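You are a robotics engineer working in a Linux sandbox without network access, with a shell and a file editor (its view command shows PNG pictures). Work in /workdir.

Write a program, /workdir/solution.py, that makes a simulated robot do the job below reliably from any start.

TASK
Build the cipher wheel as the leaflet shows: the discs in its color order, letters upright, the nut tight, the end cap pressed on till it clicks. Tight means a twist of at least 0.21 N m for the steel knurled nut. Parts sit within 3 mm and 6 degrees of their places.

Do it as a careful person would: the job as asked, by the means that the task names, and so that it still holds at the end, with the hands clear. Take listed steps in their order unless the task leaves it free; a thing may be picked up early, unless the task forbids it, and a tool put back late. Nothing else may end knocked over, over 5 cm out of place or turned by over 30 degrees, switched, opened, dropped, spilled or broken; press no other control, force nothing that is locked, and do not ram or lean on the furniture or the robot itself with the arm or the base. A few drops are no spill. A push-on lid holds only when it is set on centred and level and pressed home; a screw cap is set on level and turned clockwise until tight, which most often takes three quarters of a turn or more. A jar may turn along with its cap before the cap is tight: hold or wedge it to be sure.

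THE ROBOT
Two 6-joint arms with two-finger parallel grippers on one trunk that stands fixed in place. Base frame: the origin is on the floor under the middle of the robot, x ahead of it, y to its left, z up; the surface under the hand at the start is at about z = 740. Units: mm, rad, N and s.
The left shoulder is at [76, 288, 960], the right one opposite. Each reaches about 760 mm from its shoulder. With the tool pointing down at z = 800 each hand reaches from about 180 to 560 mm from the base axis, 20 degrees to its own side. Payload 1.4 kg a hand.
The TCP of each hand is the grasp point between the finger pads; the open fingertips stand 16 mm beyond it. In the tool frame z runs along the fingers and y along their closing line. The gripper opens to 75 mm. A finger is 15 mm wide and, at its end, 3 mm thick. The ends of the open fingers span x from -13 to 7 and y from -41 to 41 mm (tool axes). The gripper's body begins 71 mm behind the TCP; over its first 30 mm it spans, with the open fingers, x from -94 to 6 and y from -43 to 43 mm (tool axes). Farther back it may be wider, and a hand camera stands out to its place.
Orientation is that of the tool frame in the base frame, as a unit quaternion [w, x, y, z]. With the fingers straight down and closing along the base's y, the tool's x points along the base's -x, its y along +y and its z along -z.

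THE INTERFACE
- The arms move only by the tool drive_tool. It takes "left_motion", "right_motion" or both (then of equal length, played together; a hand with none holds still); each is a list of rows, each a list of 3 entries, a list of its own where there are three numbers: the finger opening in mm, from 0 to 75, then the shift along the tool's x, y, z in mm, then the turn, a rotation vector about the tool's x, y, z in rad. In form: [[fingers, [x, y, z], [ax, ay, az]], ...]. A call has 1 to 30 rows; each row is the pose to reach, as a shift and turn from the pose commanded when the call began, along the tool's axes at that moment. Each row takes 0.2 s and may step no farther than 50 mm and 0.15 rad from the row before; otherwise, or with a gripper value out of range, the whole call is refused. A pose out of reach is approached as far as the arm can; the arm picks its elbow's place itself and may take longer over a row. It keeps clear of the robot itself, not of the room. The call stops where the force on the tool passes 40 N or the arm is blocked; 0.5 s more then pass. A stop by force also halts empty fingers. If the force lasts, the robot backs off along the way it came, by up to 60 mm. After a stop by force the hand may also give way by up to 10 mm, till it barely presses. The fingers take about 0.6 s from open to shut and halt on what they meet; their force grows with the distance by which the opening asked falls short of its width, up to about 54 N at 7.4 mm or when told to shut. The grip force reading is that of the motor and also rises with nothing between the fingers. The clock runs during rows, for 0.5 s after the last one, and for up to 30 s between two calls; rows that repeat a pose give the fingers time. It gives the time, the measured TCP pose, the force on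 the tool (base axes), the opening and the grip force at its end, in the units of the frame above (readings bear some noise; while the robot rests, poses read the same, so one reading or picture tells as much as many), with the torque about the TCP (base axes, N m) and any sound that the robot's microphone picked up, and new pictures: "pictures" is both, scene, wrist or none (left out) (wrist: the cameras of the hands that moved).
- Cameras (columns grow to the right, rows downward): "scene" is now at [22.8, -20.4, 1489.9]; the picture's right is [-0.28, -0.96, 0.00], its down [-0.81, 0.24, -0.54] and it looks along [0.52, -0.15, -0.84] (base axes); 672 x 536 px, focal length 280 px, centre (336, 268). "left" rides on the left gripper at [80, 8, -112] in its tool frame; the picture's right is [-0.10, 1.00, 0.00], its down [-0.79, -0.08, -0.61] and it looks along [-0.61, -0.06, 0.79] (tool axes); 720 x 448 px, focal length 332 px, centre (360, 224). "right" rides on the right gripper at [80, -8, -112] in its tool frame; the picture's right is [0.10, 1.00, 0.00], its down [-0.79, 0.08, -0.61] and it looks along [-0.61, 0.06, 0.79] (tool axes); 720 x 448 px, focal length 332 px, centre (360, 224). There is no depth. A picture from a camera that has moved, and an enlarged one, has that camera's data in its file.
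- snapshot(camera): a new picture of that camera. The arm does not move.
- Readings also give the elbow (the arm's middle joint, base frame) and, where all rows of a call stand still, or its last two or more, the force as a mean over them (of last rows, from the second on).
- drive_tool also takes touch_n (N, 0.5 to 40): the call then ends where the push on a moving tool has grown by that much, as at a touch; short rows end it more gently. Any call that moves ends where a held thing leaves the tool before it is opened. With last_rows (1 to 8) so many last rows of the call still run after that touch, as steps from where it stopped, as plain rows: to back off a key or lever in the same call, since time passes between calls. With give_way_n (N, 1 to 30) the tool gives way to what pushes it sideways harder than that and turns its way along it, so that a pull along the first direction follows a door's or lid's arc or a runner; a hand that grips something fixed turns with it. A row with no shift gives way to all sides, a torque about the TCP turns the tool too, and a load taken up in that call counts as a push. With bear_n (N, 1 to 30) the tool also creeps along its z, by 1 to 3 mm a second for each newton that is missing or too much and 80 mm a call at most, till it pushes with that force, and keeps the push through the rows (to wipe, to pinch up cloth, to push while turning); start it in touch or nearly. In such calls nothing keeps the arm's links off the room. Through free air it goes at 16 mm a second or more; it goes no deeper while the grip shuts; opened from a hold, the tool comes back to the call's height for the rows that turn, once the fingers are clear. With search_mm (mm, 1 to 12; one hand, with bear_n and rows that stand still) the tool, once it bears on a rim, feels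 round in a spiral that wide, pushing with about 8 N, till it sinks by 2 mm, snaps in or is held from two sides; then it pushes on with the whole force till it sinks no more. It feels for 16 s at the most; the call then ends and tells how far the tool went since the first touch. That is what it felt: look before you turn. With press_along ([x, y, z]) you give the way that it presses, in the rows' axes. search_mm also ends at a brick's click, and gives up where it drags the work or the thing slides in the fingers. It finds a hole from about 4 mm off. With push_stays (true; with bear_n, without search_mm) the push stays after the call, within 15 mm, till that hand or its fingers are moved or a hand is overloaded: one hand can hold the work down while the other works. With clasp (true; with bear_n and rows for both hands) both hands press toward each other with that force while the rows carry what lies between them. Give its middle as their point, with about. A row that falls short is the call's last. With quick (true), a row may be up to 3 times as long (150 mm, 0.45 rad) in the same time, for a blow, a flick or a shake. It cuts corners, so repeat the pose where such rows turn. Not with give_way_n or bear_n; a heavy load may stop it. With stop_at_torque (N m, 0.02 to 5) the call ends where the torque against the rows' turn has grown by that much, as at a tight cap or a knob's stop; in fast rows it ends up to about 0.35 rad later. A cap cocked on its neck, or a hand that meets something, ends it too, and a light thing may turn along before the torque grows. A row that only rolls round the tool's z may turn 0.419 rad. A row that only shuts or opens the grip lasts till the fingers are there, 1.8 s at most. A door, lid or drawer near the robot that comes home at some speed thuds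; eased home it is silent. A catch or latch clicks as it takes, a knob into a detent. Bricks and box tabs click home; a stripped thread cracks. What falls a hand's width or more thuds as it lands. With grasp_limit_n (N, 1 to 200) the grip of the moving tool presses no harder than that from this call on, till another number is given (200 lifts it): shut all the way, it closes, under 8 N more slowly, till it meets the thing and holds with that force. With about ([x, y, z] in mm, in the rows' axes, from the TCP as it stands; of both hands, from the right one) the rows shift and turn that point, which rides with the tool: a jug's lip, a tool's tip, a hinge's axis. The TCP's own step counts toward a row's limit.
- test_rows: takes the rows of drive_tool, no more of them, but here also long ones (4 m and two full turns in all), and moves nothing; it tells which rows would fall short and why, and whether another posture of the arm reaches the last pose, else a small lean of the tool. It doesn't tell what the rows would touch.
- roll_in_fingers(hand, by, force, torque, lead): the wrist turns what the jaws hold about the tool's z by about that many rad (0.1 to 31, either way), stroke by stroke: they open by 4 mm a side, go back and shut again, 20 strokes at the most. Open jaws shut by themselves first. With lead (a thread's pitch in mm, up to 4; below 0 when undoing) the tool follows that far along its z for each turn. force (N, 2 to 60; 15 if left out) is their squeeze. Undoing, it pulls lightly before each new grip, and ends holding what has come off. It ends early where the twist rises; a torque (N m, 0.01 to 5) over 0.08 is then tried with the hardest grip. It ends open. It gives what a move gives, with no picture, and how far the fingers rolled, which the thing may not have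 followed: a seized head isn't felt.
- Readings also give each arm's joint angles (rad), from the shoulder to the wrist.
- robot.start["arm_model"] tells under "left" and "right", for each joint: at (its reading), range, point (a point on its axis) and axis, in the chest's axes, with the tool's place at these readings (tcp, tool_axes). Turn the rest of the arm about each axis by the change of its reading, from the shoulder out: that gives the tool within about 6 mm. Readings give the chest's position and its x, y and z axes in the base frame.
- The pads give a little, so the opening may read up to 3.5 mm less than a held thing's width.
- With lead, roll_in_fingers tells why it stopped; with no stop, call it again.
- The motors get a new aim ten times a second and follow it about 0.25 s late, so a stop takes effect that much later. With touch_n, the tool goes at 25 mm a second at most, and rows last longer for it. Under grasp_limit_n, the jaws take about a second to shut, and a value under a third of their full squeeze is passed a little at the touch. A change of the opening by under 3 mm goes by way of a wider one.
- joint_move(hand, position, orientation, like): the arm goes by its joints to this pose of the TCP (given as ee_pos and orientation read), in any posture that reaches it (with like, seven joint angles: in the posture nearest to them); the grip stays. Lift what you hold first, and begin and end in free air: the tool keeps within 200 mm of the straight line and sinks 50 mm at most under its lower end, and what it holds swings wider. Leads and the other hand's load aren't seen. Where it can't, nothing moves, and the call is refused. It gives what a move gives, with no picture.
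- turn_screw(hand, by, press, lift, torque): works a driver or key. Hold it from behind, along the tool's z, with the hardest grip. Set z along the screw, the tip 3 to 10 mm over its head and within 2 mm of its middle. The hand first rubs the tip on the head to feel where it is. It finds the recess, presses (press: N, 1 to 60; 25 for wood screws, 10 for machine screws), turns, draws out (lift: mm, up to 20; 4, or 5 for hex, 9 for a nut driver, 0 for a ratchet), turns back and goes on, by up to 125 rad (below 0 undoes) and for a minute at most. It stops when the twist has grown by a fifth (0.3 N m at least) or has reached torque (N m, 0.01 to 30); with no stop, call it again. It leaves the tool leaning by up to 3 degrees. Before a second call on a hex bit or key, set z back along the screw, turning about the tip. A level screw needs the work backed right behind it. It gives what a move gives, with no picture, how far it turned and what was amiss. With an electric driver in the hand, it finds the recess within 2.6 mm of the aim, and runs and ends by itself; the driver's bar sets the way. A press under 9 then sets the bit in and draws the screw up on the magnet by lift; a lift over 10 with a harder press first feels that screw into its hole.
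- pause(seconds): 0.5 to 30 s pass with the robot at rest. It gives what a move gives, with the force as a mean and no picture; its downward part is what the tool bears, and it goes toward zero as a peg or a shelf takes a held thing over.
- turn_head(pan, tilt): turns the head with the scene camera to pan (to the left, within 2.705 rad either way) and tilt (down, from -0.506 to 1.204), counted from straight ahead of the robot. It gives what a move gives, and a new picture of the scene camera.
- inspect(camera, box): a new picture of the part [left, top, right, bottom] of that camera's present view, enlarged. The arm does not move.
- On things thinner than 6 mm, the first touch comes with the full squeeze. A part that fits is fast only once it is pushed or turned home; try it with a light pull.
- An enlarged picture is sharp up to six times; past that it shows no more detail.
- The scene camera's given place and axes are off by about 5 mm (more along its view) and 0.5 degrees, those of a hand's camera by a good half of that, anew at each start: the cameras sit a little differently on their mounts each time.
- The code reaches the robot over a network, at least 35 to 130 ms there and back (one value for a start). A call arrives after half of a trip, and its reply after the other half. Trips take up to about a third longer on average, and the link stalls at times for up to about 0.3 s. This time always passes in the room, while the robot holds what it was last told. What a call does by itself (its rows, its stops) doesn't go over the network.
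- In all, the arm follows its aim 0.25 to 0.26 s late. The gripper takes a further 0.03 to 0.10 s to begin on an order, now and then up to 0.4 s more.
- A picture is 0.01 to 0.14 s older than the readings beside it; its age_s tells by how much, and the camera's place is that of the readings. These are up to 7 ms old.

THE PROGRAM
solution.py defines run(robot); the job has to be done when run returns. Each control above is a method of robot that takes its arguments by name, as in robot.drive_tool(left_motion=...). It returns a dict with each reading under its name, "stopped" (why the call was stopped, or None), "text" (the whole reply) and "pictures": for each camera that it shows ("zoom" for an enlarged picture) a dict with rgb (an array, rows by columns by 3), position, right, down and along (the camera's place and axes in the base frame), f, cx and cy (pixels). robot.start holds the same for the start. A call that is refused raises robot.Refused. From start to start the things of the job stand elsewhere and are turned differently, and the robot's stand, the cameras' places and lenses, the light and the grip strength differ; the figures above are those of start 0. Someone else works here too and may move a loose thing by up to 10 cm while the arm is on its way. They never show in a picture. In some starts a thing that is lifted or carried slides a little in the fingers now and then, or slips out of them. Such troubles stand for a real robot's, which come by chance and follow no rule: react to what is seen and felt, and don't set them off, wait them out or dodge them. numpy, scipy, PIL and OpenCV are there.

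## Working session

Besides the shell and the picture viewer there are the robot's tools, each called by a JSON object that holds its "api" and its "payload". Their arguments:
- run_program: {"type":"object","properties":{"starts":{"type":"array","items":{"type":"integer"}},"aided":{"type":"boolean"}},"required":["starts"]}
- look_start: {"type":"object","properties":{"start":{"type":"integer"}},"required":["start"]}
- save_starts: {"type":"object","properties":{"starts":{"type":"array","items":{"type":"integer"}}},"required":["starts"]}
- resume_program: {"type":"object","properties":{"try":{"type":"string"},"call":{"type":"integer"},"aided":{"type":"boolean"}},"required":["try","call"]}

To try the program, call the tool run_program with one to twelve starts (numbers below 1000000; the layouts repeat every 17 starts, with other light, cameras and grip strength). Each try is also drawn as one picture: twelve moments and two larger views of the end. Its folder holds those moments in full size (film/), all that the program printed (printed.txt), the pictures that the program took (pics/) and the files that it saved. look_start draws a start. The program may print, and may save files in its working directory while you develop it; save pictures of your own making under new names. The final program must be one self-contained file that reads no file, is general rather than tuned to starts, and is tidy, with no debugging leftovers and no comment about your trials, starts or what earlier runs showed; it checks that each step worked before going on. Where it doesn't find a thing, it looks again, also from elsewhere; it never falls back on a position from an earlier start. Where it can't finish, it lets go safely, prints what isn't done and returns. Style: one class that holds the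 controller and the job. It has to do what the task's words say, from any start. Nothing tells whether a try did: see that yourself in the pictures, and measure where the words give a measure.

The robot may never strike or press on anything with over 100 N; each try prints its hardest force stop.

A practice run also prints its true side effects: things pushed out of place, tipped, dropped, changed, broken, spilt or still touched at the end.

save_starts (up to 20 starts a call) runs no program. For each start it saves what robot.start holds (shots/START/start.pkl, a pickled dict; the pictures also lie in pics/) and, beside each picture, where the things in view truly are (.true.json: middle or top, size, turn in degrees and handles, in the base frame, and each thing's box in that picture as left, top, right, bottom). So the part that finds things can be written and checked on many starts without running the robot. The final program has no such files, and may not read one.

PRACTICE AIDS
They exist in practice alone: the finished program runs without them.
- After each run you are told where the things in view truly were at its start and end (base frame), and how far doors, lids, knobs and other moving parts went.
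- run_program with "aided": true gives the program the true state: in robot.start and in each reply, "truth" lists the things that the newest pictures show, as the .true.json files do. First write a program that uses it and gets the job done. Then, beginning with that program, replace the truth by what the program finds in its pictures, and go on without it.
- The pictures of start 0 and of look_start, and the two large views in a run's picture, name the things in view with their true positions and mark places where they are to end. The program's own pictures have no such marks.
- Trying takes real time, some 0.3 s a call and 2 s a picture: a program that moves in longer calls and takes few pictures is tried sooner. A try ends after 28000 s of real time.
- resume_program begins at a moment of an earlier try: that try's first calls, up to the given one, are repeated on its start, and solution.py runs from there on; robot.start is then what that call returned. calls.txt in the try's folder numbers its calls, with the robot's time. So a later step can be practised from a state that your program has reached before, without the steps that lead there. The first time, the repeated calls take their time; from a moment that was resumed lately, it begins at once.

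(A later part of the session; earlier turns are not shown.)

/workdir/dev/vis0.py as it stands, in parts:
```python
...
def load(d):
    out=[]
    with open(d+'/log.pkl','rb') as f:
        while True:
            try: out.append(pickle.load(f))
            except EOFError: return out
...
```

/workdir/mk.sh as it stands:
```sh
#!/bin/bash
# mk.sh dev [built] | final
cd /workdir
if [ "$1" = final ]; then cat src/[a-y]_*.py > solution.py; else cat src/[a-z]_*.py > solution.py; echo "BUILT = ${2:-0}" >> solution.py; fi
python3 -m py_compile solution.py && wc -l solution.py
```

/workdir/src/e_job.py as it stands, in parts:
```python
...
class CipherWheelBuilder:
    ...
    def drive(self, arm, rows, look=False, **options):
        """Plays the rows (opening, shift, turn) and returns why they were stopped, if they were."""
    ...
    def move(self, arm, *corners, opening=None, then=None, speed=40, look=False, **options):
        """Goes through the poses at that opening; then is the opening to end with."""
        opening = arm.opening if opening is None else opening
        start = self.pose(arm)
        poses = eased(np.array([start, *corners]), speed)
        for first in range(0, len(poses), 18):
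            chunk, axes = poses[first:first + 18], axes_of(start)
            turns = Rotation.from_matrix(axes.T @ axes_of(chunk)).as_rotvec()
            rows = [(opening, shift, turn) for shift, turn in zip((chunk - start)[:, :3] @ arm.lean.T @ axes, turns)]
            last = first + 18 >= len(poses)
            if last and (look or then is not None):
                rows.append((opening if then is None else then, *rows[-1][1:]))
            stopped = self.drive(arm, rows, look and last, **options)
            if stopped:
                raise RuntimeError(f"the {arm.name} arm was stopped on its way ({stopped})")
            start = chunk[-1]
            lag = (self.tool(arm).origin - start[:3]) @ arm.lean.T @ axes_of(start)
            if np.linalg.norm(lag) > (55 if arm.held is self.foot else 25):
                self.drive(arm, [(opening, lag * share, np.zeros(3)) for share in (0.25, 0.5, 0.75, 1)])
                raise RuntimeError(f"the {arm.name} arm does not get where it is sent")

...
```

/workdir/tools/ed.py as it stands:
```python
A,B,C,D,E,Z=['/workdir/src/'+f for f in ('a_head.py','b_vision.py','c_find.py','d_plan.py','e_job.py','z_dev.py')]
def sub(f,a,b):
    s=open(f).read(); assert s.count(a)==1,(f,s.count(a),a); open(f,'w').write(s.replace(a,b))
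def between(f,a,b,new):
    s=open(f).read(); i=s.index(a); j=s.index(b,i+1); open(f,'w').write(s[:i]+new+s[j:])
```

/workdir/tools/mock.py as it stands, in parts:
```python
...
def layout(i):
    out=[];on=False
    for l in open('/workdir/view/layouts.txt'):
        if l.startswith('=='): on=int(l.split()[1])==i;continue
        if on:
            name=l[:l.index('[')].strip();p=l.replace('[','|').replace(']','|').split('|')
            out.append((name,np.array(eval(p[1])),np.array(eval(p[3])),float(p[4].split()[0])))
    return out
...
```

```bash
cd /workdir && python3 - <<'EOF'
exec(open('tools/ed.py').read())
sub(E,'''                self.drive(arm, [(opening, lag * share, np.zeros(3)) for share in (0.25, 0.5, 0.75, 1)])
''','''                if "out of reach" not in self.state["text"]:
                    self.drive(arm, [(opening, lag * share, np.zeros(3)) for share in (0.25, 0.5, 0.75, 1)])
''')
sub(E,'''        """Goes through the poses at that opening; then is the opening to end with."""
''','''        """Goes through the poses at that opening, and then to another one. An arm that is held up eases off."""
''')
EOF
./mk.sh final && python3 tools/lint.py
```

```text
1988 solution.py
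unused const []
undefined set()
no attr set()
```

{"api": "run_program", "payload": {"starts": [204,205,206,207,208,209,210,211,212,213,214,215]}}

```text
start 204: the program ran to its end; ended at 716 s after 325 calls; force stops 0; side effects: none; picture: runs/038_start204/film.png
truly, at the start (base frame, mm): green iron foot middle [563.0, -113.0, 810.0], turned -43.0 degrees; blue cipher disc middle [342.0, -312.0, 746.0], turned 98.0 degrees; yellow cipher disc middle [562.0, 109.0, 746.0], turned 169.0 degrees; red cipher disc middle [423.0, -38.0, 746.0], turned -57.0 degrees; white cipher disc middle [427.0, -309.0, 746.0], turned -28.0 degrees; purple cipher disc middle [533.0, 25.0, 746.0], turned -126.0 degrees; orange cipher disc middle [421.0, -176.0, 746.0], turned -170.0 degrees; teal cipher disc middle [483.0, 120.0, 746.0], turned -17.0 degrees; brass post middle [508.0, -255.0, 799.0], turned 97.0 degrees; brass post middle [513.0, -303.0, 799.0], turned 97.0 degrees; maple bridge middle [341.0, -152.0, 745.0], turned -104.0 degrees; steel knurled nut middle [349.0, 27.0, 747.0], turned 113.0 degrees; white end cap middle [378.0, 93.0, 750.0], turned 123.0 degrees; post holder middle [511.0, -279.0, 748.0], turned -83.0 degrees; brass thumb nut middle [425.0, 194.0, 747.0], turned 90.0 degrees; brass thumb nut middle [405.0, 248.0, 747.0], turned 90.0 degrees
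truly, at the end (base frame, mm): green iron foot middle [422.0, -26.0, 810.0], turned -42.0 degrees; blue cipher disc middle [422.0, -26.0, 763.0], turned 103.0 degrees; yellow cipher disc middle [422.0, -26.0, 775.0], turned 158.0 degrees; red cipher disc middle [422.0, -26.0, 787.0], turned -71.0 degrees; white cipher disc middle [422.0, -26.0, 799.0], turned 79.0 degrees; purple cipher disc middle [422.0, -26.0, 811.0], turned -138.0 degrees; orange cipher disc middle [422.0, -26.0, 823.0], turned -175.0 degrees; teal cipher disc middle [422.0, -26.0, 835.0], turned -29.0 degrees; brass post middle [451.0, -53.0, 800.0], turned 52.0 degrees; brass post middle [392.0, 1.0, 800.0], turned 42.0 degrees; maple bridge middle [422.0, -26.0, 848.0], turned 137.0 degrees; steel knurled nut middle [422.0, -26.0, 860.0], turned 73.0 degrees; white end cap middle [422.0, -26.0, 881.0], turned 111.0 degrees; red stamp handle middle [360.0, 370.0, 768.0], turned -90.0 degrees; letter block middle [375.0, 500.0, 756.0], turned -90.0 degrees; letter frame middle [424.0, 370.0, 765.0], turned -90.0 degrees
truly, parts that move: crayon case lid turns from 0 (shut) to 115 (open) degrees: -0 at the start, -0 to -0 on the way, -0 at the end; hole punch lever turns from 0 (shut) to 27 (open) degrees: -0 at the start, -0 to -0 on the way, -0 at the end
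Trying to put on the blue disc: the blue disc has slipped out of the fingers.
The cipher wheel is built.

start 205: the program ran to its end; ended at 553 s after 234 calls; force stops 0; side effects: none; picture: runs/038_start205/film.png
truly, at the start (base frame, mm): green iron foot middle [358.0, 106.0, 810.0], turned -91.0 degrees; blue cipher disc middle [258.0, -101.0, 746.0], turned 61.0 degrees; yellow cipher disc middle [456.0, 332.0, 746.0], turned -151.0 degrees; red cipher disc middle [231.0, 96.0, 746.0], turned -101.0 degrees; white cipher disc middle [342.0, -38.0, 746.0], turned -135.0 degrees; purple cipher disc middle [444.0, 182.0, 746.0], turned 80.0 degrees; orange cipher disc middle [257.0, -6.0, 746.0], turned -60.0 degrees; teal cipher disc middle [348.0, 242.0, 746.0], turned 52.0 degrees; brass post middle [419.0, -33.0, 799.0], turned 83.0 degrees; brass post middle [413.0, -80.0, 799.0], turned 83.0 degrees; maple bridge middle [233.0, 199.0, 745.0], turned -72.0 degrees; steel knurled nut middle [257.0, 300.0, 747.0], turned -38.0 degrees; white end cap middle [242.0, 408.0, 750.0], turned 129.0 degrees; post holder middle [416.0, -56.0, 748.0], turned -97.0 degrees; brass thumb nut middle [325.0, 394.0, 747.0], turned 90.0 degrees; letter block middle [380.0, 440.0, 756.0], turned -87.0 degrees
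truly, at the end (base frame, mm): green iron foot middle [436.0, 77.0, 810.0], turned -110.0 degrees; blue cipher disc middle [436.0, 76.0, 763.0], turned 108.0 degrees; yellow cipher disc middle [436.0, 76.0, 775.0], turned -174.0 degrees; red cipher disc middle [436.0, 76.0, 787.0], turned -104.0 degrees; white cipher disc middle [437.0, 77.0, 799.0], turned -58.0 degrees; purple cipher disc middle [436.0, 76.0, 811.0], turned 45.0 degrees; orange cipher disc middle [437.0, 77.0, 823.0], turned -19.0 degrees; teal cipher disc middle [436.0, 76.0, 835.0], turned 38.0 degrees; brass post middle [450.0, 114.0, 800.0], turned -77.0 degrees; brass post middle [423.0, 39.0, 800.0], turned 120.0 degrees; maple bridge middle [436.0, 76.0, 848.0], turned -111.0 degrees; steel knurled nut middle [436.0, 77.0, 860.0], turned 161.0 degrees; white end cap middle [436.0, 77.0, 881.0], turned 106.0 degrees; cipher leaflet middle [359.0, -385.0, 873.0], turned -93.0 degrees; brass thumb nut middle [305.0, 448.0, 747.0], turned 90.0 degrees; brass thumb nut middle [325.0, 394.0, 747.0], turned 90.0 degrees
truly, parts that move: crayon case lid turns from 0 (shut) to 115 (open) degrees: -0 at the start, -0 to -0 on the way, -0 at the end; hole punch lever turns from 0 (shut) to 27 (open) degrees: -0 at the start, -0 to -0 on the way, -0 at the end
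Trying to set the foot within reach: the foot has been moved.
The cipher wheel is built.

start 206: the program ran to its end; ended at 564 s after 251 calls; force stops 0; side effects: none; picture: runs/038_start206/film.png
truly, at the start (base frame, mm): green iron foot middle [548.0, -34.0, 810.0], turned -20.0 degrees; blue cipher disc middle [430.0, -152.0, 746.0], turned -30.0 degrees; yellow cipher disc middle [562.0, 246.0, 746.0], turned -174.0 degrees; red cipher disc middle [395.0, 252.0, 746.0], turned 173.0 degrees; white cipher disc middle [377.0, -59.0, 746.0], turned 4.0 degrees; purple cipher disc middle [589.0, 77.0, 746.0], turned 101.0 degrees; orange cipher disc middle [367.0, 84.0, 746.0], turned -177.0 degrees; teal cipher disc middle [411.0, 174.0, 746.0], turned 54.0 degrees; brass post middle [598.0, -134.0, 799.0], turned 75.0 degrees; brass post middle [585.0, -180.0, 799.0], turned 75.0 degrees; maple bridge middle [404.0, -230.0, 745.0], turned 178.0 degrees; steel knurled nut middle [445.0, 71.0, 747.0], turned 156.0 degrees; white end cap middle [503.0, 194.0, 750.0], turned -49.0 degrees; cipher leaflet middle [465.0, -481.0, 873.0], turned -91.0 degrees; brass thumb nut middle [475.0, 294.0, 747.0], turned 90.0 degrees; brass thumb nut middle [455.0, 348.0, 747.0], turned 90.0 degrees
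truly, at the end (base frame, mm): green iron foot middle [427.0, -34.0, 810.0], turned -21.0 degrees; blue cipher disc middle [427.0, -34.0, 763.0], turned -22.0 degrees; yellow cipher disc middle [427.0, -34.0, 775.0], turned 164.0 degrees; red cipher disc middle [427.0, -34.0, 787.0], turned 151.0 degrees; white cipher disc middle [427.0, -34.0, 799.0], turned -10.0 degrees; purple cipher disc middle [427.0, -34.0, 811.0], turned 70.0 degrees; orange cipher disc middle [427.0, -34.0, 823.0], turned 149.0 degrees; teal cipher disc middle [427.0, -34.0, 835.0], turned 24.0 degrees; brass post middle [390.0, -20.0, 800.0], turned 31.0 degrees; brass post middle [464.0, -48.0, 800.0], turned 42.0 degrees; maple bridge middle [427.0, -34.0, 848.0], turned 158.0 degrees; steel knurled nut middle [427.0, -34.0, 860.0], turned 104.0 degrees; white end cap middle [427.0, -34.0, 881.0], turned -101.0 degrees; red stamp handle middle [410.0, 470.0, 768.0], turned -90.0 degrees; cipher leaflet middle [465.0, -481.0, 873.0], turned -91.0 degrees; letter block middle [425.0, 600.0, 756.0], turned -90.0 degrees
truly, parts that move: hole punch lever turns from 0 (shut) to 27 (open) degrees: -0 at the start, -0 to -0 on the way, -0 at the end; crayon case lid turns from 0 (shut) to 115 (open) degrees: -0 at the start, -0 to -0 on the way, -0 at the end
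The cipher wheel is built.

start 207: the program ran to its end; ended at 751 s after 335 calls; force stops 0; side effects: none; picture: runs/038_start207/film.png
truly, at the start (base frame, mm): green iron foot middle [553.0, 46.0, 810.0], turned -24.0 degrees; blue cipher disc middle [355.0, -158.0, 746.0], turned 25.0 degrees; yellow cipher disc middle [325.0, 248.0, 746.0], turned 93.0 degrees; red cipher disc middle [424.0, 93.0, 746.0], turned -98.0 degrees; white cipher disc middle [537.0, -99.0, 746.0], turned -161.0 degrees; purple cipher disc middle [366.0, 170.0, 746.0], turned 69.0 degrees; orange cipher disc middle [440.0, -102.0, 746.0], turned -28.0 degrees; teal cipher disc middle [500.0, 181.0, 746.0], turned -15.0 degrees; brass post middle [438.0, 19.0, 799.0], turned 93.0 degrees; brass post middle [440.0, -29.0, 799.0], turned 93.0 degrees; maple bridge middle [346.0, -14.0, 745.0], turned -100.0 degrees; steel knurled nut middle [566.0, 298.0, 747.0], turned 120.0 degrees; white end cap middle [397.0, 287.0, 750.0], turned 85.0 degrees; brass thumb nut middle [425.0, 344.0, 747.0], turned 90.0 degrees; brass thumb nut middle [405.0, 398.0, 747.0], turned 90.0 degrees; post holder middle [439.0, -5.0, 748.0], turned -87.0 degrees
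truly, at the end (base frame, mm): green iron foot middle [478.0, 157.0, 810.0], turned -23.0 degrees; blue cipher disc middle [479.0, 157.0, 763.0], turned 84.0 degrees; yellow cipher disc middle [478.0, 157.0, 775.0], turned 57.0 degrees; red cipher disc middle [478.0, 157.0, 787.0], turned 169.0 degrees; white cipher disc middle [478.0, 157.0, 799.0], turned -177.0 degrees; purple cipher disc middle [478.0, 156.0, 811.0], turned 67.0 degrees; orange cipher disc middle [478.0, 157.0, 823.0], turned -10.0 degrees; teal cipher disc middle [478.0, 156.0, 835.0], turned -28.0 degrees; brass post middle [515.0, 141.0, 800.0], turned 111.0 degrees; brass post middle [442.0, 172.0, 800.0], turned 101.0 degrees; maple bridge middle [478.0, 157.0, 848.0], turned -24.0 degrees; steel knurled nut middle [478.0, 157.0, 860.0], turned 49.0 degrees; white end cap middle [510.0, 196.0, 748.0], turned -136.0 degrees; red stamp handle middle [360.0, 520.0, 768.0], turned -90.0 degrees; cipher leaflet middle [447.0, -432.0, 873.0], turned -95.0 degrees; brass thumb nut middle [405.0, 398.0, 747.0], turned 90.0 degrees
truly, parts that move: crayon case lid turns from 0 (shut) to 115 (open) degrees: -0 at the start, -0 to -0 on the way, -0 at the end; hole punch lever turns from 0 (shut) to 27 (open) degrees: -0 at the start, -0 to -0 on the way, -0 at the end
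Trying to put on the blue disc: the blue disc has slipped out of the fingers.
Trying to put on the second post: the second post has slipped out of the fingers.
Trying to press on the end cap: the end cap has slipped out of the fingers.
Trying to press on the end cap: the fingers do not get down beside the end cap.
Trying to press on the end cap: the fingers do not get down beside the end cap.
Trying to press on the end cap: the fingers do not get down beside the end cap.
Trying to press on the end cap: the fingers do not get down beside the end cap.
Trying to press on the end cap: the end cap does not stay in its place.
Trying to press on the end cap: the left arm does not get where it is sent.
Not done: press on the end cap.

start 208: the program ran to its end; ended at 503 s after 217 calls; force stops 0; side effects: none; picture: runs/038_start208/film.png
truly, at the start (base frame, mm): green iron foot middle [403.0, 101.0, 810.0], turned 179.0 degrees; blue cipher disc middle [238.0, -113.0, 746.0], turned 87.0 degrees; yellow cipher disc middle [414.0, 255.0, 746.0], turned -176.0 degrees; red cipher disc middle [461.0, 372.0, 746.0], turned 97.0 degrees; white cipher disc middle [353.0, -102.0, 746.0], turned -141.0 degrees; purple cipher disc middle [277.0, 279.0, 746.0], turned 2.0 degrees; orange cipher disc middle [299.0, -14.0, 746.0], turned -21.0 degrees; teal cipher disc middle [223.0, 128.0, 746.0], turned 1.0 degrees; brass post middle [449.0, -31.0, 799.0], turned 108.0 degrees; brass post middle [463.0, -77.0, 799.0], turned 108.0 degrees; maple bridge middle [302.0, 91.0, 745.0], turned -87.0 degrees; steel knurled nut middle [314.0, 188.0, 747.0], turned 59.0 degrees; white end cap middle [403.0, 306.0, 750.0], turned 92.0 degrees; post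 holder middle [456.0, -54.0, 748.0], turned -72.0 degrees; brass thumb nut middle [325.0, 394.0, 747.0], turned 90.0 degrees; brass thumb nut middle [305.0, 448.0, 747.0], turned 90.0 degrees
truly, at the end (base frame, mm): green iron foot middle [404.0, 102.0, 810.0], turned 178.0 degrees; blue cipher disc middle [404.0, 102.0, 763.0], turned 47.0 degrees; yellow cipher disc middle [404.0, 102.0, 775.0], turned -177.0 degrees; red cipher disc middle [404.0, 102.0, 787.0], turned 66.0 degrees; white cipher disc middle [404.0, 101.0, 799.0], turned 176.0 degrees; purple cipher disc middle [404.0, 102.0, 811.0], turned 21.0 degrees; orange cipher disc middle [404.0, 102.0, 823.0], turned -12.0 degrees; teal cipher disc middle [404.0, 102.0, 835.0], turned -10.0 degrees; brass post middle [444.0, 100.0, 800.0], turned 151.0 degrees; brass post middle [364.0, 103.0, 800.0], turned 103.0 degrees; maple bridge middle [404.0, 102.0, 848.0], turned -3.0 degrees; steel knurled nut middle [404.0, 102.0, 860.0], turned -26.0 degrees; white end cap middle [404.0, 102.0, 881.0], turned 72.0 degrees; cipher leaflet middle [328.0, -380.0, 873.0], turned -89.0 degrees; brass thumb nut middle [305.0, 448.0, 747.0], turned 90.0 degrees; red stamp handle middle [260.0, 570.0, 768.0], turned -90.0 degrees
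truly, parts that move: hole punch lever turns from 0 (shut) to 27 (open) degrees: -0 at the start, -0 to -0 on the way, -0 at the end; crayon case lid turns from 0 (shut) to 115 (open) degrees: -0 at the start, -0 to -0 on the way, -0 at the end
The cipher wheel is built.

start 209: the program ran to its end; ended at 491 s after 213 calls; force stops 0; side effects: none; picture: runs/038_start209/film.png
truly, at the start (base frame, mm): green iron foot middle [388.0, 23.0, 810.0], turned -125.0 degrees; blue cipher disc middle [357.0, -122.0, 746.0], turned 87.0 degrees; yellow cipher disc middle [488.0, 286.0, 746.0], turned 118.0 degrees; red cipher disc middle [330.0, 156.0, 746.0], turned 178.0 degrees; white cipher disc middle [504.0, 58.0, 746.0], turned 157.0 degrees; purple cipher disc middle [496.0, 186.0, 746.0], turned -7.0 degrees; orange cipher disc middle [287.0, -97.0, 746.0], turned 172.0 degrees; teal cipher disc middle [397.0, 153.0, 746.0], turned -86.0 degrees; brass post middle [447.0, -115.0, 799.0], turned 68.0 degrees; brass post middle [430.0, -160.0, 799.0], turned 68.0 degrees; maple bridge middle [276.0, 40.0, 745.0], turned 102.0 degrees; steel knurled nut middle [326.0, 308.0, 747.0], turned 136.0 degrees; white end cap middle [358.0, 237.0, 750.0], turned 29.0 degrees; post holder middle [438.0, -137.0, 748.0], turned -112.0 degrees; brass thumb nut middle [375.0, 344.0, 747.0], turned 90.0 degrees; brass thumb nut middle [355.0, 398.0, 747.0], turned 90.0 degrees
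truly, at the end (base frame, mm): green iron foot middle [388.0, 24.0, 810.0], turned -125.0 degrees; blue cipher disc middle [388.0, 23.0, 763.0], turned 130.0 degrees; yellow cipher disc middle [388.0, 24.0, 775.0], turned 87.0 degrees; red cipher disc middle [388.0, 23.0, 787.0], turned -172.0 degrees; white cipher disc middle [388.0, 23.0, 799.0], turned 158.0 degrees; purple cipher disc middle [388.0, 23.0, 811.0], turned -38.0 degrees; orange cipher disc middle [388.0, 23.0, 823.0], turned -180.0 degrees; teal cipher disc middle [388.0, 23.0, 835.0], turned -87.0 degrees; brass post middle [411.0, 56.0, 800.0], turned 104.0 degrees; brass post middle [365.0, -9.0, 800.0], turned 93.0 degrees; maple bridge middle [388.0, 23.0, 848.0], turned 54.0 degrees; steel knurled nut middle [388.0, 24.0, 860.0], turned 49.0 degrees; white end cap middle [388.0, 24.0, 881.0], turned -3.0 degrees; cipher leaflet middle [386.0, -421.0, 873.0], turned -92.0 degrees; red stamp handle middle [310.0, 520.0, 768.0], turned -90.0 degrees; brass thumb nut middle [355.0, 398.0, 747.0], turned 90.0 degrees
truly, parts that move: hole punch lever turns from 0 (shut) to 27 (open) degrees: -0 at the start, -0 to -0 on the way, -0 at the end; crayon case lid turns from 0 (shut) to 115 (open) degrees: -0 at the start, -0 to -0 on the way, -0 at the end
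The cipher wheel is built.

start 210: the program ran to its end; ended at 598 s after 242 calls; force stops 0; side effects: none; picture: runs/038_start210/film.png
truly, at the start (base frame, mm): green iron foot middle [520.0, -5.0, 810.0], turned -62.0 degrees; blue cipher disc middle [329.0, -222.0, 746.0], turned 96.0 degrees; yellow cipher disc middle [515.0, 191.0, 746.0], turned -105.0 degrees; red cipher disc middle [537.0, 306.0, 746.0], turned 106.0 degrees; white cipher disc middle [337.0, -151.0, 746.0], turned -89.0 degrees; purple cipher disc middle [491.0, 111.0, 746.0], turned 12.0 degrees; orange cipher disc middle [456.0, -204.0, 746.0], turned -94.0 degrees; teal cipher disc middle [395.0, 230.0, 746.0], turned -109.0 degrees; brass post middle [517.0, -132.0, 799.0], turned 101.0 degrees; brass post middle [526.0, -179.0, 799.0], turned 101.0 degrees; maple bridge middle [371.0, -27.0, 745.0], turned 98.0 degrees; steel knurled nut middle [390.0, 82.0, 747.0], turned 177.0 degrees; white end cap middle [324.0, -53.0, 750.0], turned -22.0 degrees; brass thumb nut middle [425.0, 294.0, 747.0], turned 90.0 degrees; brass thumb nut middle [405.0, 348.0, 747.0], turned 90.0 degrees; letter block middle [480.0, 340.0, 756.0], turned -87.0 degrees
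truly, at the end (base frame, mm): green iron foot middle [444.0, 11.0, 810.0], turned -64.0 degrees; blue cipher disc middle [444.0, 11.0, 763.0], turned 173.0 degrees; yellow cipher disc middle [444.0, 11.0, 775.0], turned -134.0 degrees; red cipher disc middle [444.0, 11.0, 787.0], turned 68.0 degrees; white cipher disc middle [444.0, 11.0, 799.0], turned -67.0 degrees; purple cipher disc middle [444.0, 11.0, 811.0], turned -6.0 degrees; orange cipher disc middle [444.0, 11.0, 823.0], turned -77.0 degrees; teal cipher disc middle [444.0, 11.0, 835.0], turned -147.0 degrees; brass post middle [427.0, 47.0, 800.0], turned -168.0 degrees; brass post middle [462.0, -25.0, 800.0], turned -77.0 degrees; maple bridge middle [444.0, 11.0, 848.0], turned 115.0 degrees; steel knurled nut middle [444.0, 11.0, 860.0], turned 101.0 degrees; white end cap middle [444.0, 11.0, 881.0], turned -9.0 degrees; red stamp handle middle [360.0, 470.0, 768.0], turned -90.0 degrees; cipher leaflet middle [437.0, -477.0, 873.0], turned -90.0 degrees; letter block middle [375.0, 600.0, 756.0], turned -90.0 degrees
truly, parts that move: crayon case lid turns from 0 (shut) to 115 (open) degrees: -0 at the start, -0 to -0 on the way, -0 at the end; hole punch lever turns from 0 (shut) to 27 (open) degrees: -0 at the start, -0 to -0 on the way, -0 at the end
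The cipher wheel is built.

start 211: the program ran to its end; ended at 680 s after 304 calls; force stops 0; side effects: none; picture: runs/038_start211/film.png
truly, at the start (base frame, mm): green iron foot middle [472.0, 4.0, 810.0], turned -88.0 degrees; blue cipher disc middle [462.0, -209.0, 746.0], turned 77.0 degrees; yellow cipher disc middle [512.0, 237.0, 746.0], turned 107.0 degrees; red cipher disc middle [426.0, 193.0, 746.0], turned -29.0 degrees; white cipher disc middle [408.0, -107.0, 746.0], turned 87.0 degrees; purple cipher disc middle [555.0, 2.0, 746.0], turned 93.0 degrees; orange cipher disc middle [352.0, -203.0, 746.0], turned -24.0 degrees; teal cipher disc middle [418.0, 116.0, 746.0], turned 100.0 degrees; brass post middle [554.0, -98.0, 799.0], turned 108.0 degrees; brass post middle [569.0, -144.0, 799.0], turned 108.0 degrees; maple bridge middle [351.0, 20.0, 745.0], turned 38.0 degrees; steel knurled nut middle [568.0, 135.0, 747.0], turned 138.0 degrees; white end cap middle [365.0, 213.0, 750.0], turned 125.0 degrees; cipher leaflet middle [414.0, -481.0, 873.0], turned -91.0 degrees; brass thumb nut middle [425.0, 294.0, 747.0], turned 90.0 degrees; brass thumb nut middle [405.0, 348.0, 747.0], turned 90.0 degrees
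truly, at the end (base frame, mm): green iron foot middle [411.0, -11.0, 810.0], turned -89.0 degrees; blue cipher disc middle [412.0, -11.0, 763.0], turned 145.0 degrees; yellow cipher disc middle [411.0, -11.0, 775.0], turned 104.0 degrees; red cipher disc middle [411.0, -11.0, 787.0], turned -32.0 degrees; white cipher disc middle [412.0, -11.0, 799.0], turned 56.0 degrees; purple cipher disc middle [411.0, -11.0, 811.0], turned 92.0 degrees; orange cipher disc middle [411.0, -11.0, 823.0], turned -46.0 degrees; teal cipher disc middle [411.0, -11.0, 835.0], turned 77.0 degrees; brass post middle [412.0, -51.0, 800.0], turned 174.0 degrees; brass post middle [411.0, 29.0, 800.0], turned -178.0 degrees; maple bridge middle [411.0, -12.0, 848.0], turned 90.0 degrees; steel knurled nut middle [411.0, -11.0, 860.0], turned 68.0 degrees; white end cap middle [411.0, -11.0, 881.0], turned 114.0 degrees; cipher leaflet middle [414.0, -481.0, 873.0], turned -91.0 degrees; red stamp handle middle [360.0, 470.0, 768.0], turned -90.0 degrees; brass thumb nut middle [405.0, 348.0, 747.0], turned 90.0 degrees
truly, parts that move: hole punch lever turns from 0 (shut) to 27 (open) degrees: -0 at the start, -0 to -0 on the way, -0 at the end; crayon case lid turns from 0 (shut) to 115 (open) degrees: -0 at the start, -0 to -0 on the way, -0 at the end
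The cipher wheel is built.

start 212: the program ran to its end; ended at 613 s after 270 calls; force stops 0; side effects: none; picture: runs/038_start212/film.png
truly, at the start (base frame, mm): green iron foot middle [567.0, -45.0, 810.0], turned -52.0 degrees; blue cipher disc middle [373.0, -86.0, 746.0], turned 165.0 degrees; yellow cipher disc middle [587.0, 189.0, 746.0], turned 124.0 degrees; red cipher disc middle [410.0, -182.0, 746.0], turned 79.0 degrees; white cipher disc middle [412.0, -260.0, 746.0], turned -95.0 degrees; purple cipher disc middle [612.0, 75.0, 746.0], turned 151.0 degrees; orange cipher disc middle [493.0, -217.0, 746.0], turned 103.0 degrees; teal cipher disc middle [424.0, 87.0, 746.0], turned -13.0 degrees; brass post middle [606.0, -164.0, 799.0], turned 71.0 degrees; brass post middle [590.0, -209.0, 799.0], turned 71.0 degrees; maple bridge middle [453.0, -83.0, 745.0], turned -101.0 degrees; steel knurled nut middle [518.0, 60.0, 747.0], turned -94.0 degrees; white end cap middle [441.0, 145.0, 750.0], turned -76.0 degrees; red stamp handle middle [410.0, 420.0, 768.0], turned -90.0 degrees; letter block middle [425.0, 550.0, 756.0], turned -90.0 degrees; letter frame middle [474.0, 420.0, 765.0], turned -90.0 degrees
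truly, at the end (base frame, mm): green iron foot middle [435.0, -43.0, 810.0], turned -47.0 degrees; blue cipher disc middle [435.0, -43.0, 763.0], turned 160.0 degrees; yellow cipher disc middle [434.0, -42.0, 775.0], turned 102.0 degrees; red cipher disc middle [435.0, -43.0, 787.0], turned 83.0 degrees; white cipher disc middle [435.0, -42.0, 799.0], turned -101.0 degrees; purple cipher disc middle [435.0, -42.0, 811.0], turned 127.0 degrees; orange cipher disc middle [435.0, -43.0, 823.0], turned 107.0 degrees; teal cipher disc middle [435.0, -43.0, 835.0], turned -29.0 degrees; brass post middle [407.0, -13.0, 800.0], turned 0.0 degrees; brass post middle [462.0, -72.0, 800.0], turned -169.0 degrees; maple bridge middle [434.0, -43.0, 848.0], turned 132.0 degrees; steel knurled nut middle [435.0, -43.0, 860.0], turned -154.0 degrees; white end cap middle [435.0, -43.0, 881.0], turned -99.0 degrees; red stamp handle middle [410.0, 420.0, 768.0], turned -90.0 degrees; letter block middle [425.0, 550.0, 756.0], turned -90.0 degrees; cipher leaflet middle [481.0, -538.0, 873.0], turned -89.0 degrees
truly, parts that move: hole punch lever turns from 0 (shut) to 27 (open) degrees: -0 at the start, -0 to -0 on the way, -0 at the end; crayon case lid turns from 0 (shut) to 115 (open) degrees: -0 at the start, -0 to -0 on the way, -0 at the end
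Trying to set the foot within reach: the foot has been moved.
The cipher wheel is built.

start 213: the program ran to its end; ended at 652 s after 308 calls; force stops 0; side effects: none; picture: runs/038_start213/film.png
truly, at the start (base frame, mm): green iron foot middle [477.0, 2.0, 810.0], turned 8.0 degrees; blue cipher disc middle [272.0, -180.0, 746.0], turned -93.0 degrees; yellow cipher disc middle [518.0, 212.0, 746.0], turned 65.0 degrees; red cipher disc middle [301.0, 163.0, 746.0], turned -120.0 degrees; white cipher disc middle [344.0, -171.0, 746.0], turned -86.0 degrees; purple cipher disc middle [519.0, 104.0, 746.0], turned -124.0 degrees; orange cipher disc middle [338.0, -84.0, 746.0], turned -169.0 degrees; teal cipher disc middle [374.0, 249.0, 746.0], turned 89.0 degrees; brass post middle [427.0, -119.0, 799.0], turned 80.0 degrees; brass post middle [419.0, -166.0, 799.0], turned 80.0 degrees; maple bridge middle [434.0, 147.0, 745.0], turned -98.0 degrees; steel knurled nut middle [264.0, 267.0, 747.0], turned 167.0 degrees; white end cap middle [492.0, 325.0, 750.0], turned 76.0 degrees; brass thumb nut middle [375.0, 344.0, 747.0], turned 90.0 degrees; letter block middle [430.0, 390.0, 756.0], turned -87.0 degrees; brass thumb nut middle [355.0, 398.0, 747.0], turned 90.0 degrees
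truly, at the end (base frame, mm): green iron foot middle [405.0, 5.0, 810.0], turned 6.0 degrees; blue cipher disc middle [405.0, 5.0, 763.0], turned -73.0 degrees; yellow cipher disc middle [405.0, 5.0, 775.0], turned 44.0 degrees; red cipher disc middle [405.0, 5.0, 787.0], turned -122.0 degrees; white cipher disc middle [405.0, 5.0, 799.0], turned -88.0 degrees; purple cipher disc middle [405.0, 5.0, 811.0], turned -146.0 degrees; orange cipher disc middle [405.0, 5.0, 823.0], turned -150.0 degrees; teal cipher disc middle [405.0, 5.0, 835.0], turned 58.0 degrees; brass post middle [445.0, 9.0, 800.0], turned 57.0 degrees; brass post middle [365.0, 1.0, 800.0], turned 83.0 degrees; maple bridge middle [404.0, 5.0, 848.0], turned -175.0 degrees; steel knurled nut middle [405.0, 5.0, 860.0], turned 125.0 degrees; white end cap middle [405.0, 5.0, 881.0], turned 65.0 degrees; red stamp handle middle [310.0, 520.0, 768.0], turned -90.0 degrees; cipher leaflet middle [398.0, -440.0, 873.0], turned -91.0 degrees; brass thumb nut middle [355.0, 398.0, 747.0], turned 90.0 degrees
truly, parts that move: crayon case lid turns from 0 (shut) to 115 (open) degrees: -0 at the start, -0 to -0 on the way, -0 at the end; hole punch lever turns from 0 (shut) to 27 (open) degrees: -0 at the start, -0 to -0 on the way, -0 at the end
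Trying to put on the bridge: the bridge is not where it was seen.
The cipher wheel is built.

start 214: the program ran to its end; ended at 596 s after 235 calls; force stops 0; side effects: none; picture: runs/038_start214/film.png
truly, at the start (base frame, mm): green iron foot middle [485.0, -5.0, 810.0], turned -90.0 degrees; blue cipher disc middle [359.0, 86.0, 746.0], turned 117.0 degrees; yellow cipher disc middle [545.0, 228.0, 746.0], turned -164.0 degrees; red cipher disc middle [440.0, 115.0, 746.0], turned -176.0 degrees; white cipher disc middle [441.0, -136.0, 746.0], turned -129.0 degrees; purple cipher disc middle [548.0, 133.0, 746.0], turned -15.0 degrees; orange cipher disc middle [366.0, -170.0, 746.0], turned -14.0 degrees; teal cipher disc middle [370.0, 179.0, 746.0], turned 171.0 degrees; brass post middle [515.0, -133.0, 799.0], turned 84.0 degrees; brass post middle [510.0, -181.0, 799.0], turned 84.0 degrees; maple bridge middle [363.0, -25.0, 745.0], turned -132.0 degrees; steel knurled nut middle [557.0, 56.0, 747.0], turned -90.0 degrees; white end cap middle [365.0, 251.0, 750.0], turned -178.0 degrees; red stamp handle middle [360.0, 470.0, 768.0], turned -90.0 degrees; letter frame middle [424.0, 470.0, 765.0], turned -90.0 degrees; letter block middle [375.0, 600.0, 756.0], turned -90.0 degrees
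truly, at the end (base frame, mm): green iron foot middle [410.0, -10.0, 810.0], turned -92.0 degrees; blue cipher disc middle [410.0, -10.0, 763.0], turned 115.0 degrees; yellow cipher disc middle [410.0, -10.0, 775.0], turned -178.0 degrees; red cipher disc middle [410.0, -10.0, 787.0], turned -178.0 degrees; white cipher disc middle [410.0, -10.0, 799.0], turned -113.0 degrees; purple cipher disc middle [410.0, -10.0, 811.0], turned -27.0 degrees; orange cipher disc middle [410.0, -9.0, 823.0], turned 4.0 degrees; teal cipher disc middle [410.0, -10.0, 835.0], turned 167.0 degrees; brass post middle [409.0, -49.0, 800.0], turned 144.0 degrees; brass post middle [412.0, 30.0, 800.0], turned 162.0 degrees; maple bridge middle [410.0, -10.0, 848.0], turned -93.0 degrees; steel knurled nut middle [410.0, -10.0, 860.0], turned -152.0 degrees; white end cap middle [410.0, -10.0, 881.0], turned 162.0 degrees; red stamp handle middle [360.0, 470.0, 768.0], turned -90.0 degrees; cipher leaflet middle [436.0, -472.0, 873.0], turned -96.0 degrees; brass thumb nut middle [405.0, 348.0, 747.0], turned 90.0 degrees
truly, parts that move: hole punch lever turns from 0 (shut) to 27 (open) degrees: -0 at the start, -0 to -0 on the way, -0 at the end; crayon case lid turns from 0 (shut) to 115 (open) degrees: -0 at the start, -0 to -0 on the way, -0 at the end
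The cipher wheel is built.

start 215: the program ran to its end; ended at 551 s after 235 calls; force stops 0; side effects: none; picture: runs/038_start215/film.png
truly, at the start (base frame, mm): green iron foot middle [391.0, -45.0, 810.0], turned -93.0 degrees; blue cipher disc middle [275.0, -270.0, 746.0], turned -146.0 degrees; yellow cipher disc middle [246.0, 156.0, 746.0], turned 6.0 degrees; red cipher disc middle [343.0, 103.0, 746.0], turned 110.0 degrees; white cipher disc middle [345.0, -164.0, 746.0], turned 97.0 degrees; purple cipher disc middle [365.0, 178.0, 746.0], turned -87.0 degrees; orange cipher disc middle [256.0, -170.0, 746.0], turned -168.0 degrees; teal cipher disc middle [455.0, 134.0, 746.0], turned 59.0 degrees; brass post middle [408.0, -199.0, 799.0], turned 88.0 degrees; brass post middle [407.0, -247.0, 799.0], turned 88.0 degrees; maple bridge middle [285.0, 0.0, 745.0], turned -87.0 degrees; steel knurled nut middle [228.0, 31.0, 747.0], turned 42.0 degrees; white end cap middle [422.0, -138.0, 750.0], turned -82.0 degrees; post holder middle [408.0, -223.0, 748.0], turned -92.0 degrees; brass thumb nut middle [325.0, 244.0, 747.0], turned 90.0 degrees; brass thumb nut middle [305.0, 298.0, 747.0], turned 90.0 degrees
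truly, at the end (base frame, mm): green iron foot middle [390.0, -44.0, 810.0], turned -94.0 degrees; blue cipher disc middle [390.0, -44.0, 763.0], turned -130.0 degrees; yellow cipher disc middle [390.0, -44.0, 775.0], turned -25.0 degrees; red cipher disc middle [390.0, -44.0, 787.0], turned 106.0 degrees; white cipher disc middle [390.0, -44.0, 799.0], turned 53.0 degrees; purple cipher disc middle [390.0, -44.0, 811.0], turned -115.0 degrees; orange cipher disc middle [390.0, -44.0, 823.0], turned 167.0 degrees; teal cipher disc middle [390.0, -44.0, 835.0], turned 51.0 degrees; brass post middle [387.0, -84.0, 800.0], turned 152.0 degrees; brass post middle [392.0, -4.0, 800.0], turned 169.0 degrees; maple bridge middle [389.0, -44.0, 848.0], turned -95.0 degrees; steel knurled nut middle [390.0, -44.0, 860.0], turned 31.0 degrees; white end cap middle [390.0, -44.0, 881.0], turned -96.0 degrees; cipher leaflet middle [319.0, -536.0, 873.0], turned -88.0 degrees; red stamp handle middle [260.0, 420.0, 768.0], turned -90.0 degrees; letter block middle [275.0, 550.0, 756.0], turned -90.0 degrees
truly, parts that move: crayon case lid turns from 0 (shut) to 115 (open) degrees: -0 at the start, -0 to -0 on the way, -0 at the end; hole punch lever turns from 0 (shut) to 27 (open) degrees: -0 at the start, -0 to -0 on the way, -0 at the end
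Trying to put on the bridge: the bridge has slipped out of the fingers.
The cipher wheel is built.
```

```bash
cd /workdir && cp -r src src_v11 && cp solution.py solution_v11.py && ls runs/038_start204 runs/038_start204/film; ls runs/038_start204/pics | tail -8; cat runs/038_start204/printed.txt; tail -5 runs/038_start204/calls.txt | cut -c1-250
```

```text
runs/038_start204:
calls.txt
film
film.png
pics
printed.txt
solution.py

runs/038_start204/film:
00_0s.png
01_27s.png
02_63s.png
03_88s.png
04_122s.png
05_159s.png
06_230s.png
07_286s.png
08_407s.png
09_508s.png
10_660s.png
11_716s.png
365_right.json
365_right.png
366_right.json
366_right.png
367_right.json
367_right.png
371_right.json
371_right.png
Trying to put on the blue disc: the blue disc has slipped out of the fingers.
The cipher wheel is built.
321 707.2 s drive_tool
322 708.6 s drive_tool
323 709.7 s drive_tool
324 711.1 s drive_tool
325 716.1 s drive_tool
```

View /workdir/runs/038_start207/film.png

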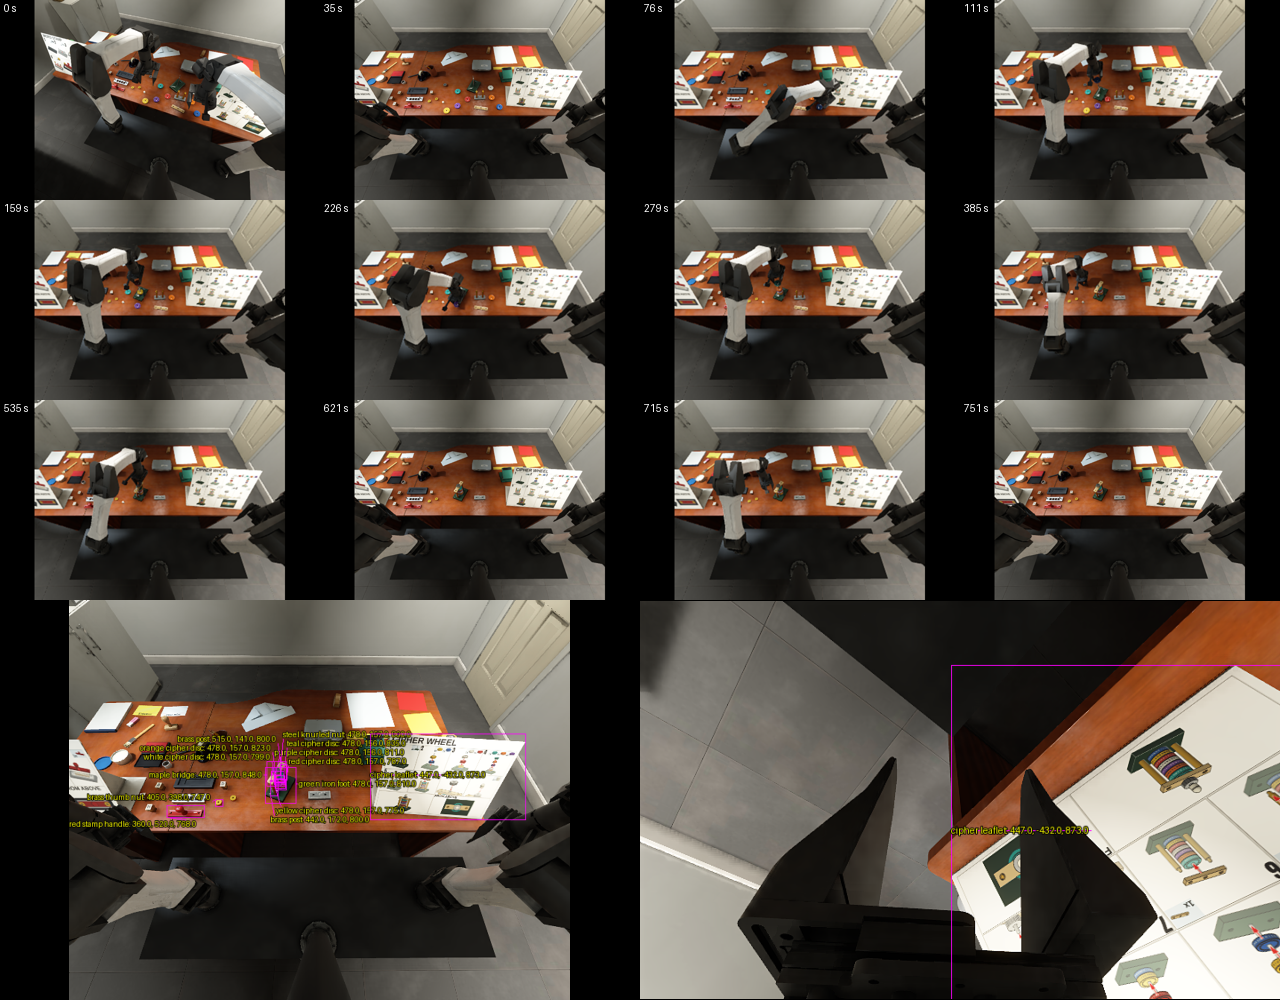

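```bash
cd /workdir && cat > tools/around.py <<'EOF'
"""around.py RUN x y z half first last [step]: crops of the hand pictures around a point (half size in mm)."""
import sys, glob, json, cv2, numpy as np
d=sys.argv[1]; p=np.array(list(map(float,sys.argv[2:5]))); half=float(sys.argv[5]); a,b=int(sys.argv[6]),int(sys.argv[7])
ims=[]
for f in sorted(glob.glob(f'/workdir/runs/{d}/pics/*.png')):
    n=int(f.split('/')[-1][:3])
    if not a<=n<=b: continue
    j=json.load(open(f[:-3]+'json')); j=j.get('camera',j) if isinstance(j.get('camera'),dict) else j
    if 'position' not in j: continue
    q=p-j['position']; z=q@j['along']
    if z<30: continue
    u,v=j['cx']+j['f']*(q@j['right'])/z, j['cy']+j['f']*(q@j['down'])/z; r=j['f']*half/z
    im=cv2.imread(f)
    if not(0<u<im.shape[1] and 0<v<im.shape[0]): continue
    s=150/r; sg=-1 if 'left' in f[-10:] or 'right' in f[-10:] else 1
    c=cv2.warpAffine(im,np.array([[sg*s,0,150-sg*s*u],[0,sg*s,150-sg*s*v]]),(300,300),flags=cv2.INTER_CUBIC)
    cv2.putText(c,str(n),(5,20),0,.7,(0,255,255),2); ims.append(c)
k=int(sys.argv[8]) if len(sys.argv)>8 else 12
ims=[ims[int(i)] for i in np.linspace(0,len(ims)-1,min(k,len(ims)))]
while len(ims)%6: ims.append(ims[0]*0)
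cv2.imwrite('/workdir/view/'+(sys.argv[9] if len(sys.argv)>9 else 'p1')+'.png',np.vstack([np.hstack(ims[i:i+6]) for i in range(0,len(ims),6)]))
EOF
cat runs/038_start204/pics/371_right.json | tr -d ' \n' | cut -c1-400; echo; ls runs/038_start207/pics | tail -1; python3 tools/around.py 038_start207 510 196 748 60 290 400 12 p1; python3 tools/around.py 038_start204 422 -26 790 45 225 300 6 p2;  python3 tools/around.py 038_start207 478 157 790 45 170 260 6 p3; python3 -c "
import cv2,numpy as np
cv2.imwrite('/workdir/view/p1.png',np.vstack([cv2.imread(f'/workdir/view/p{i}.png') for i in (1,2,3)]))"
```

```text
{"position":[338.4,-103.9,1013.1],"right":[-0.6985,0.7151,-0.0279],"down":[0.4114,0.4332,0.802],"along":[0.5855,0.5487,-0.5967],"f":332.1,"cx":360.0,"cy":224.0,"age_s":0.046}

379_zoom.png
```

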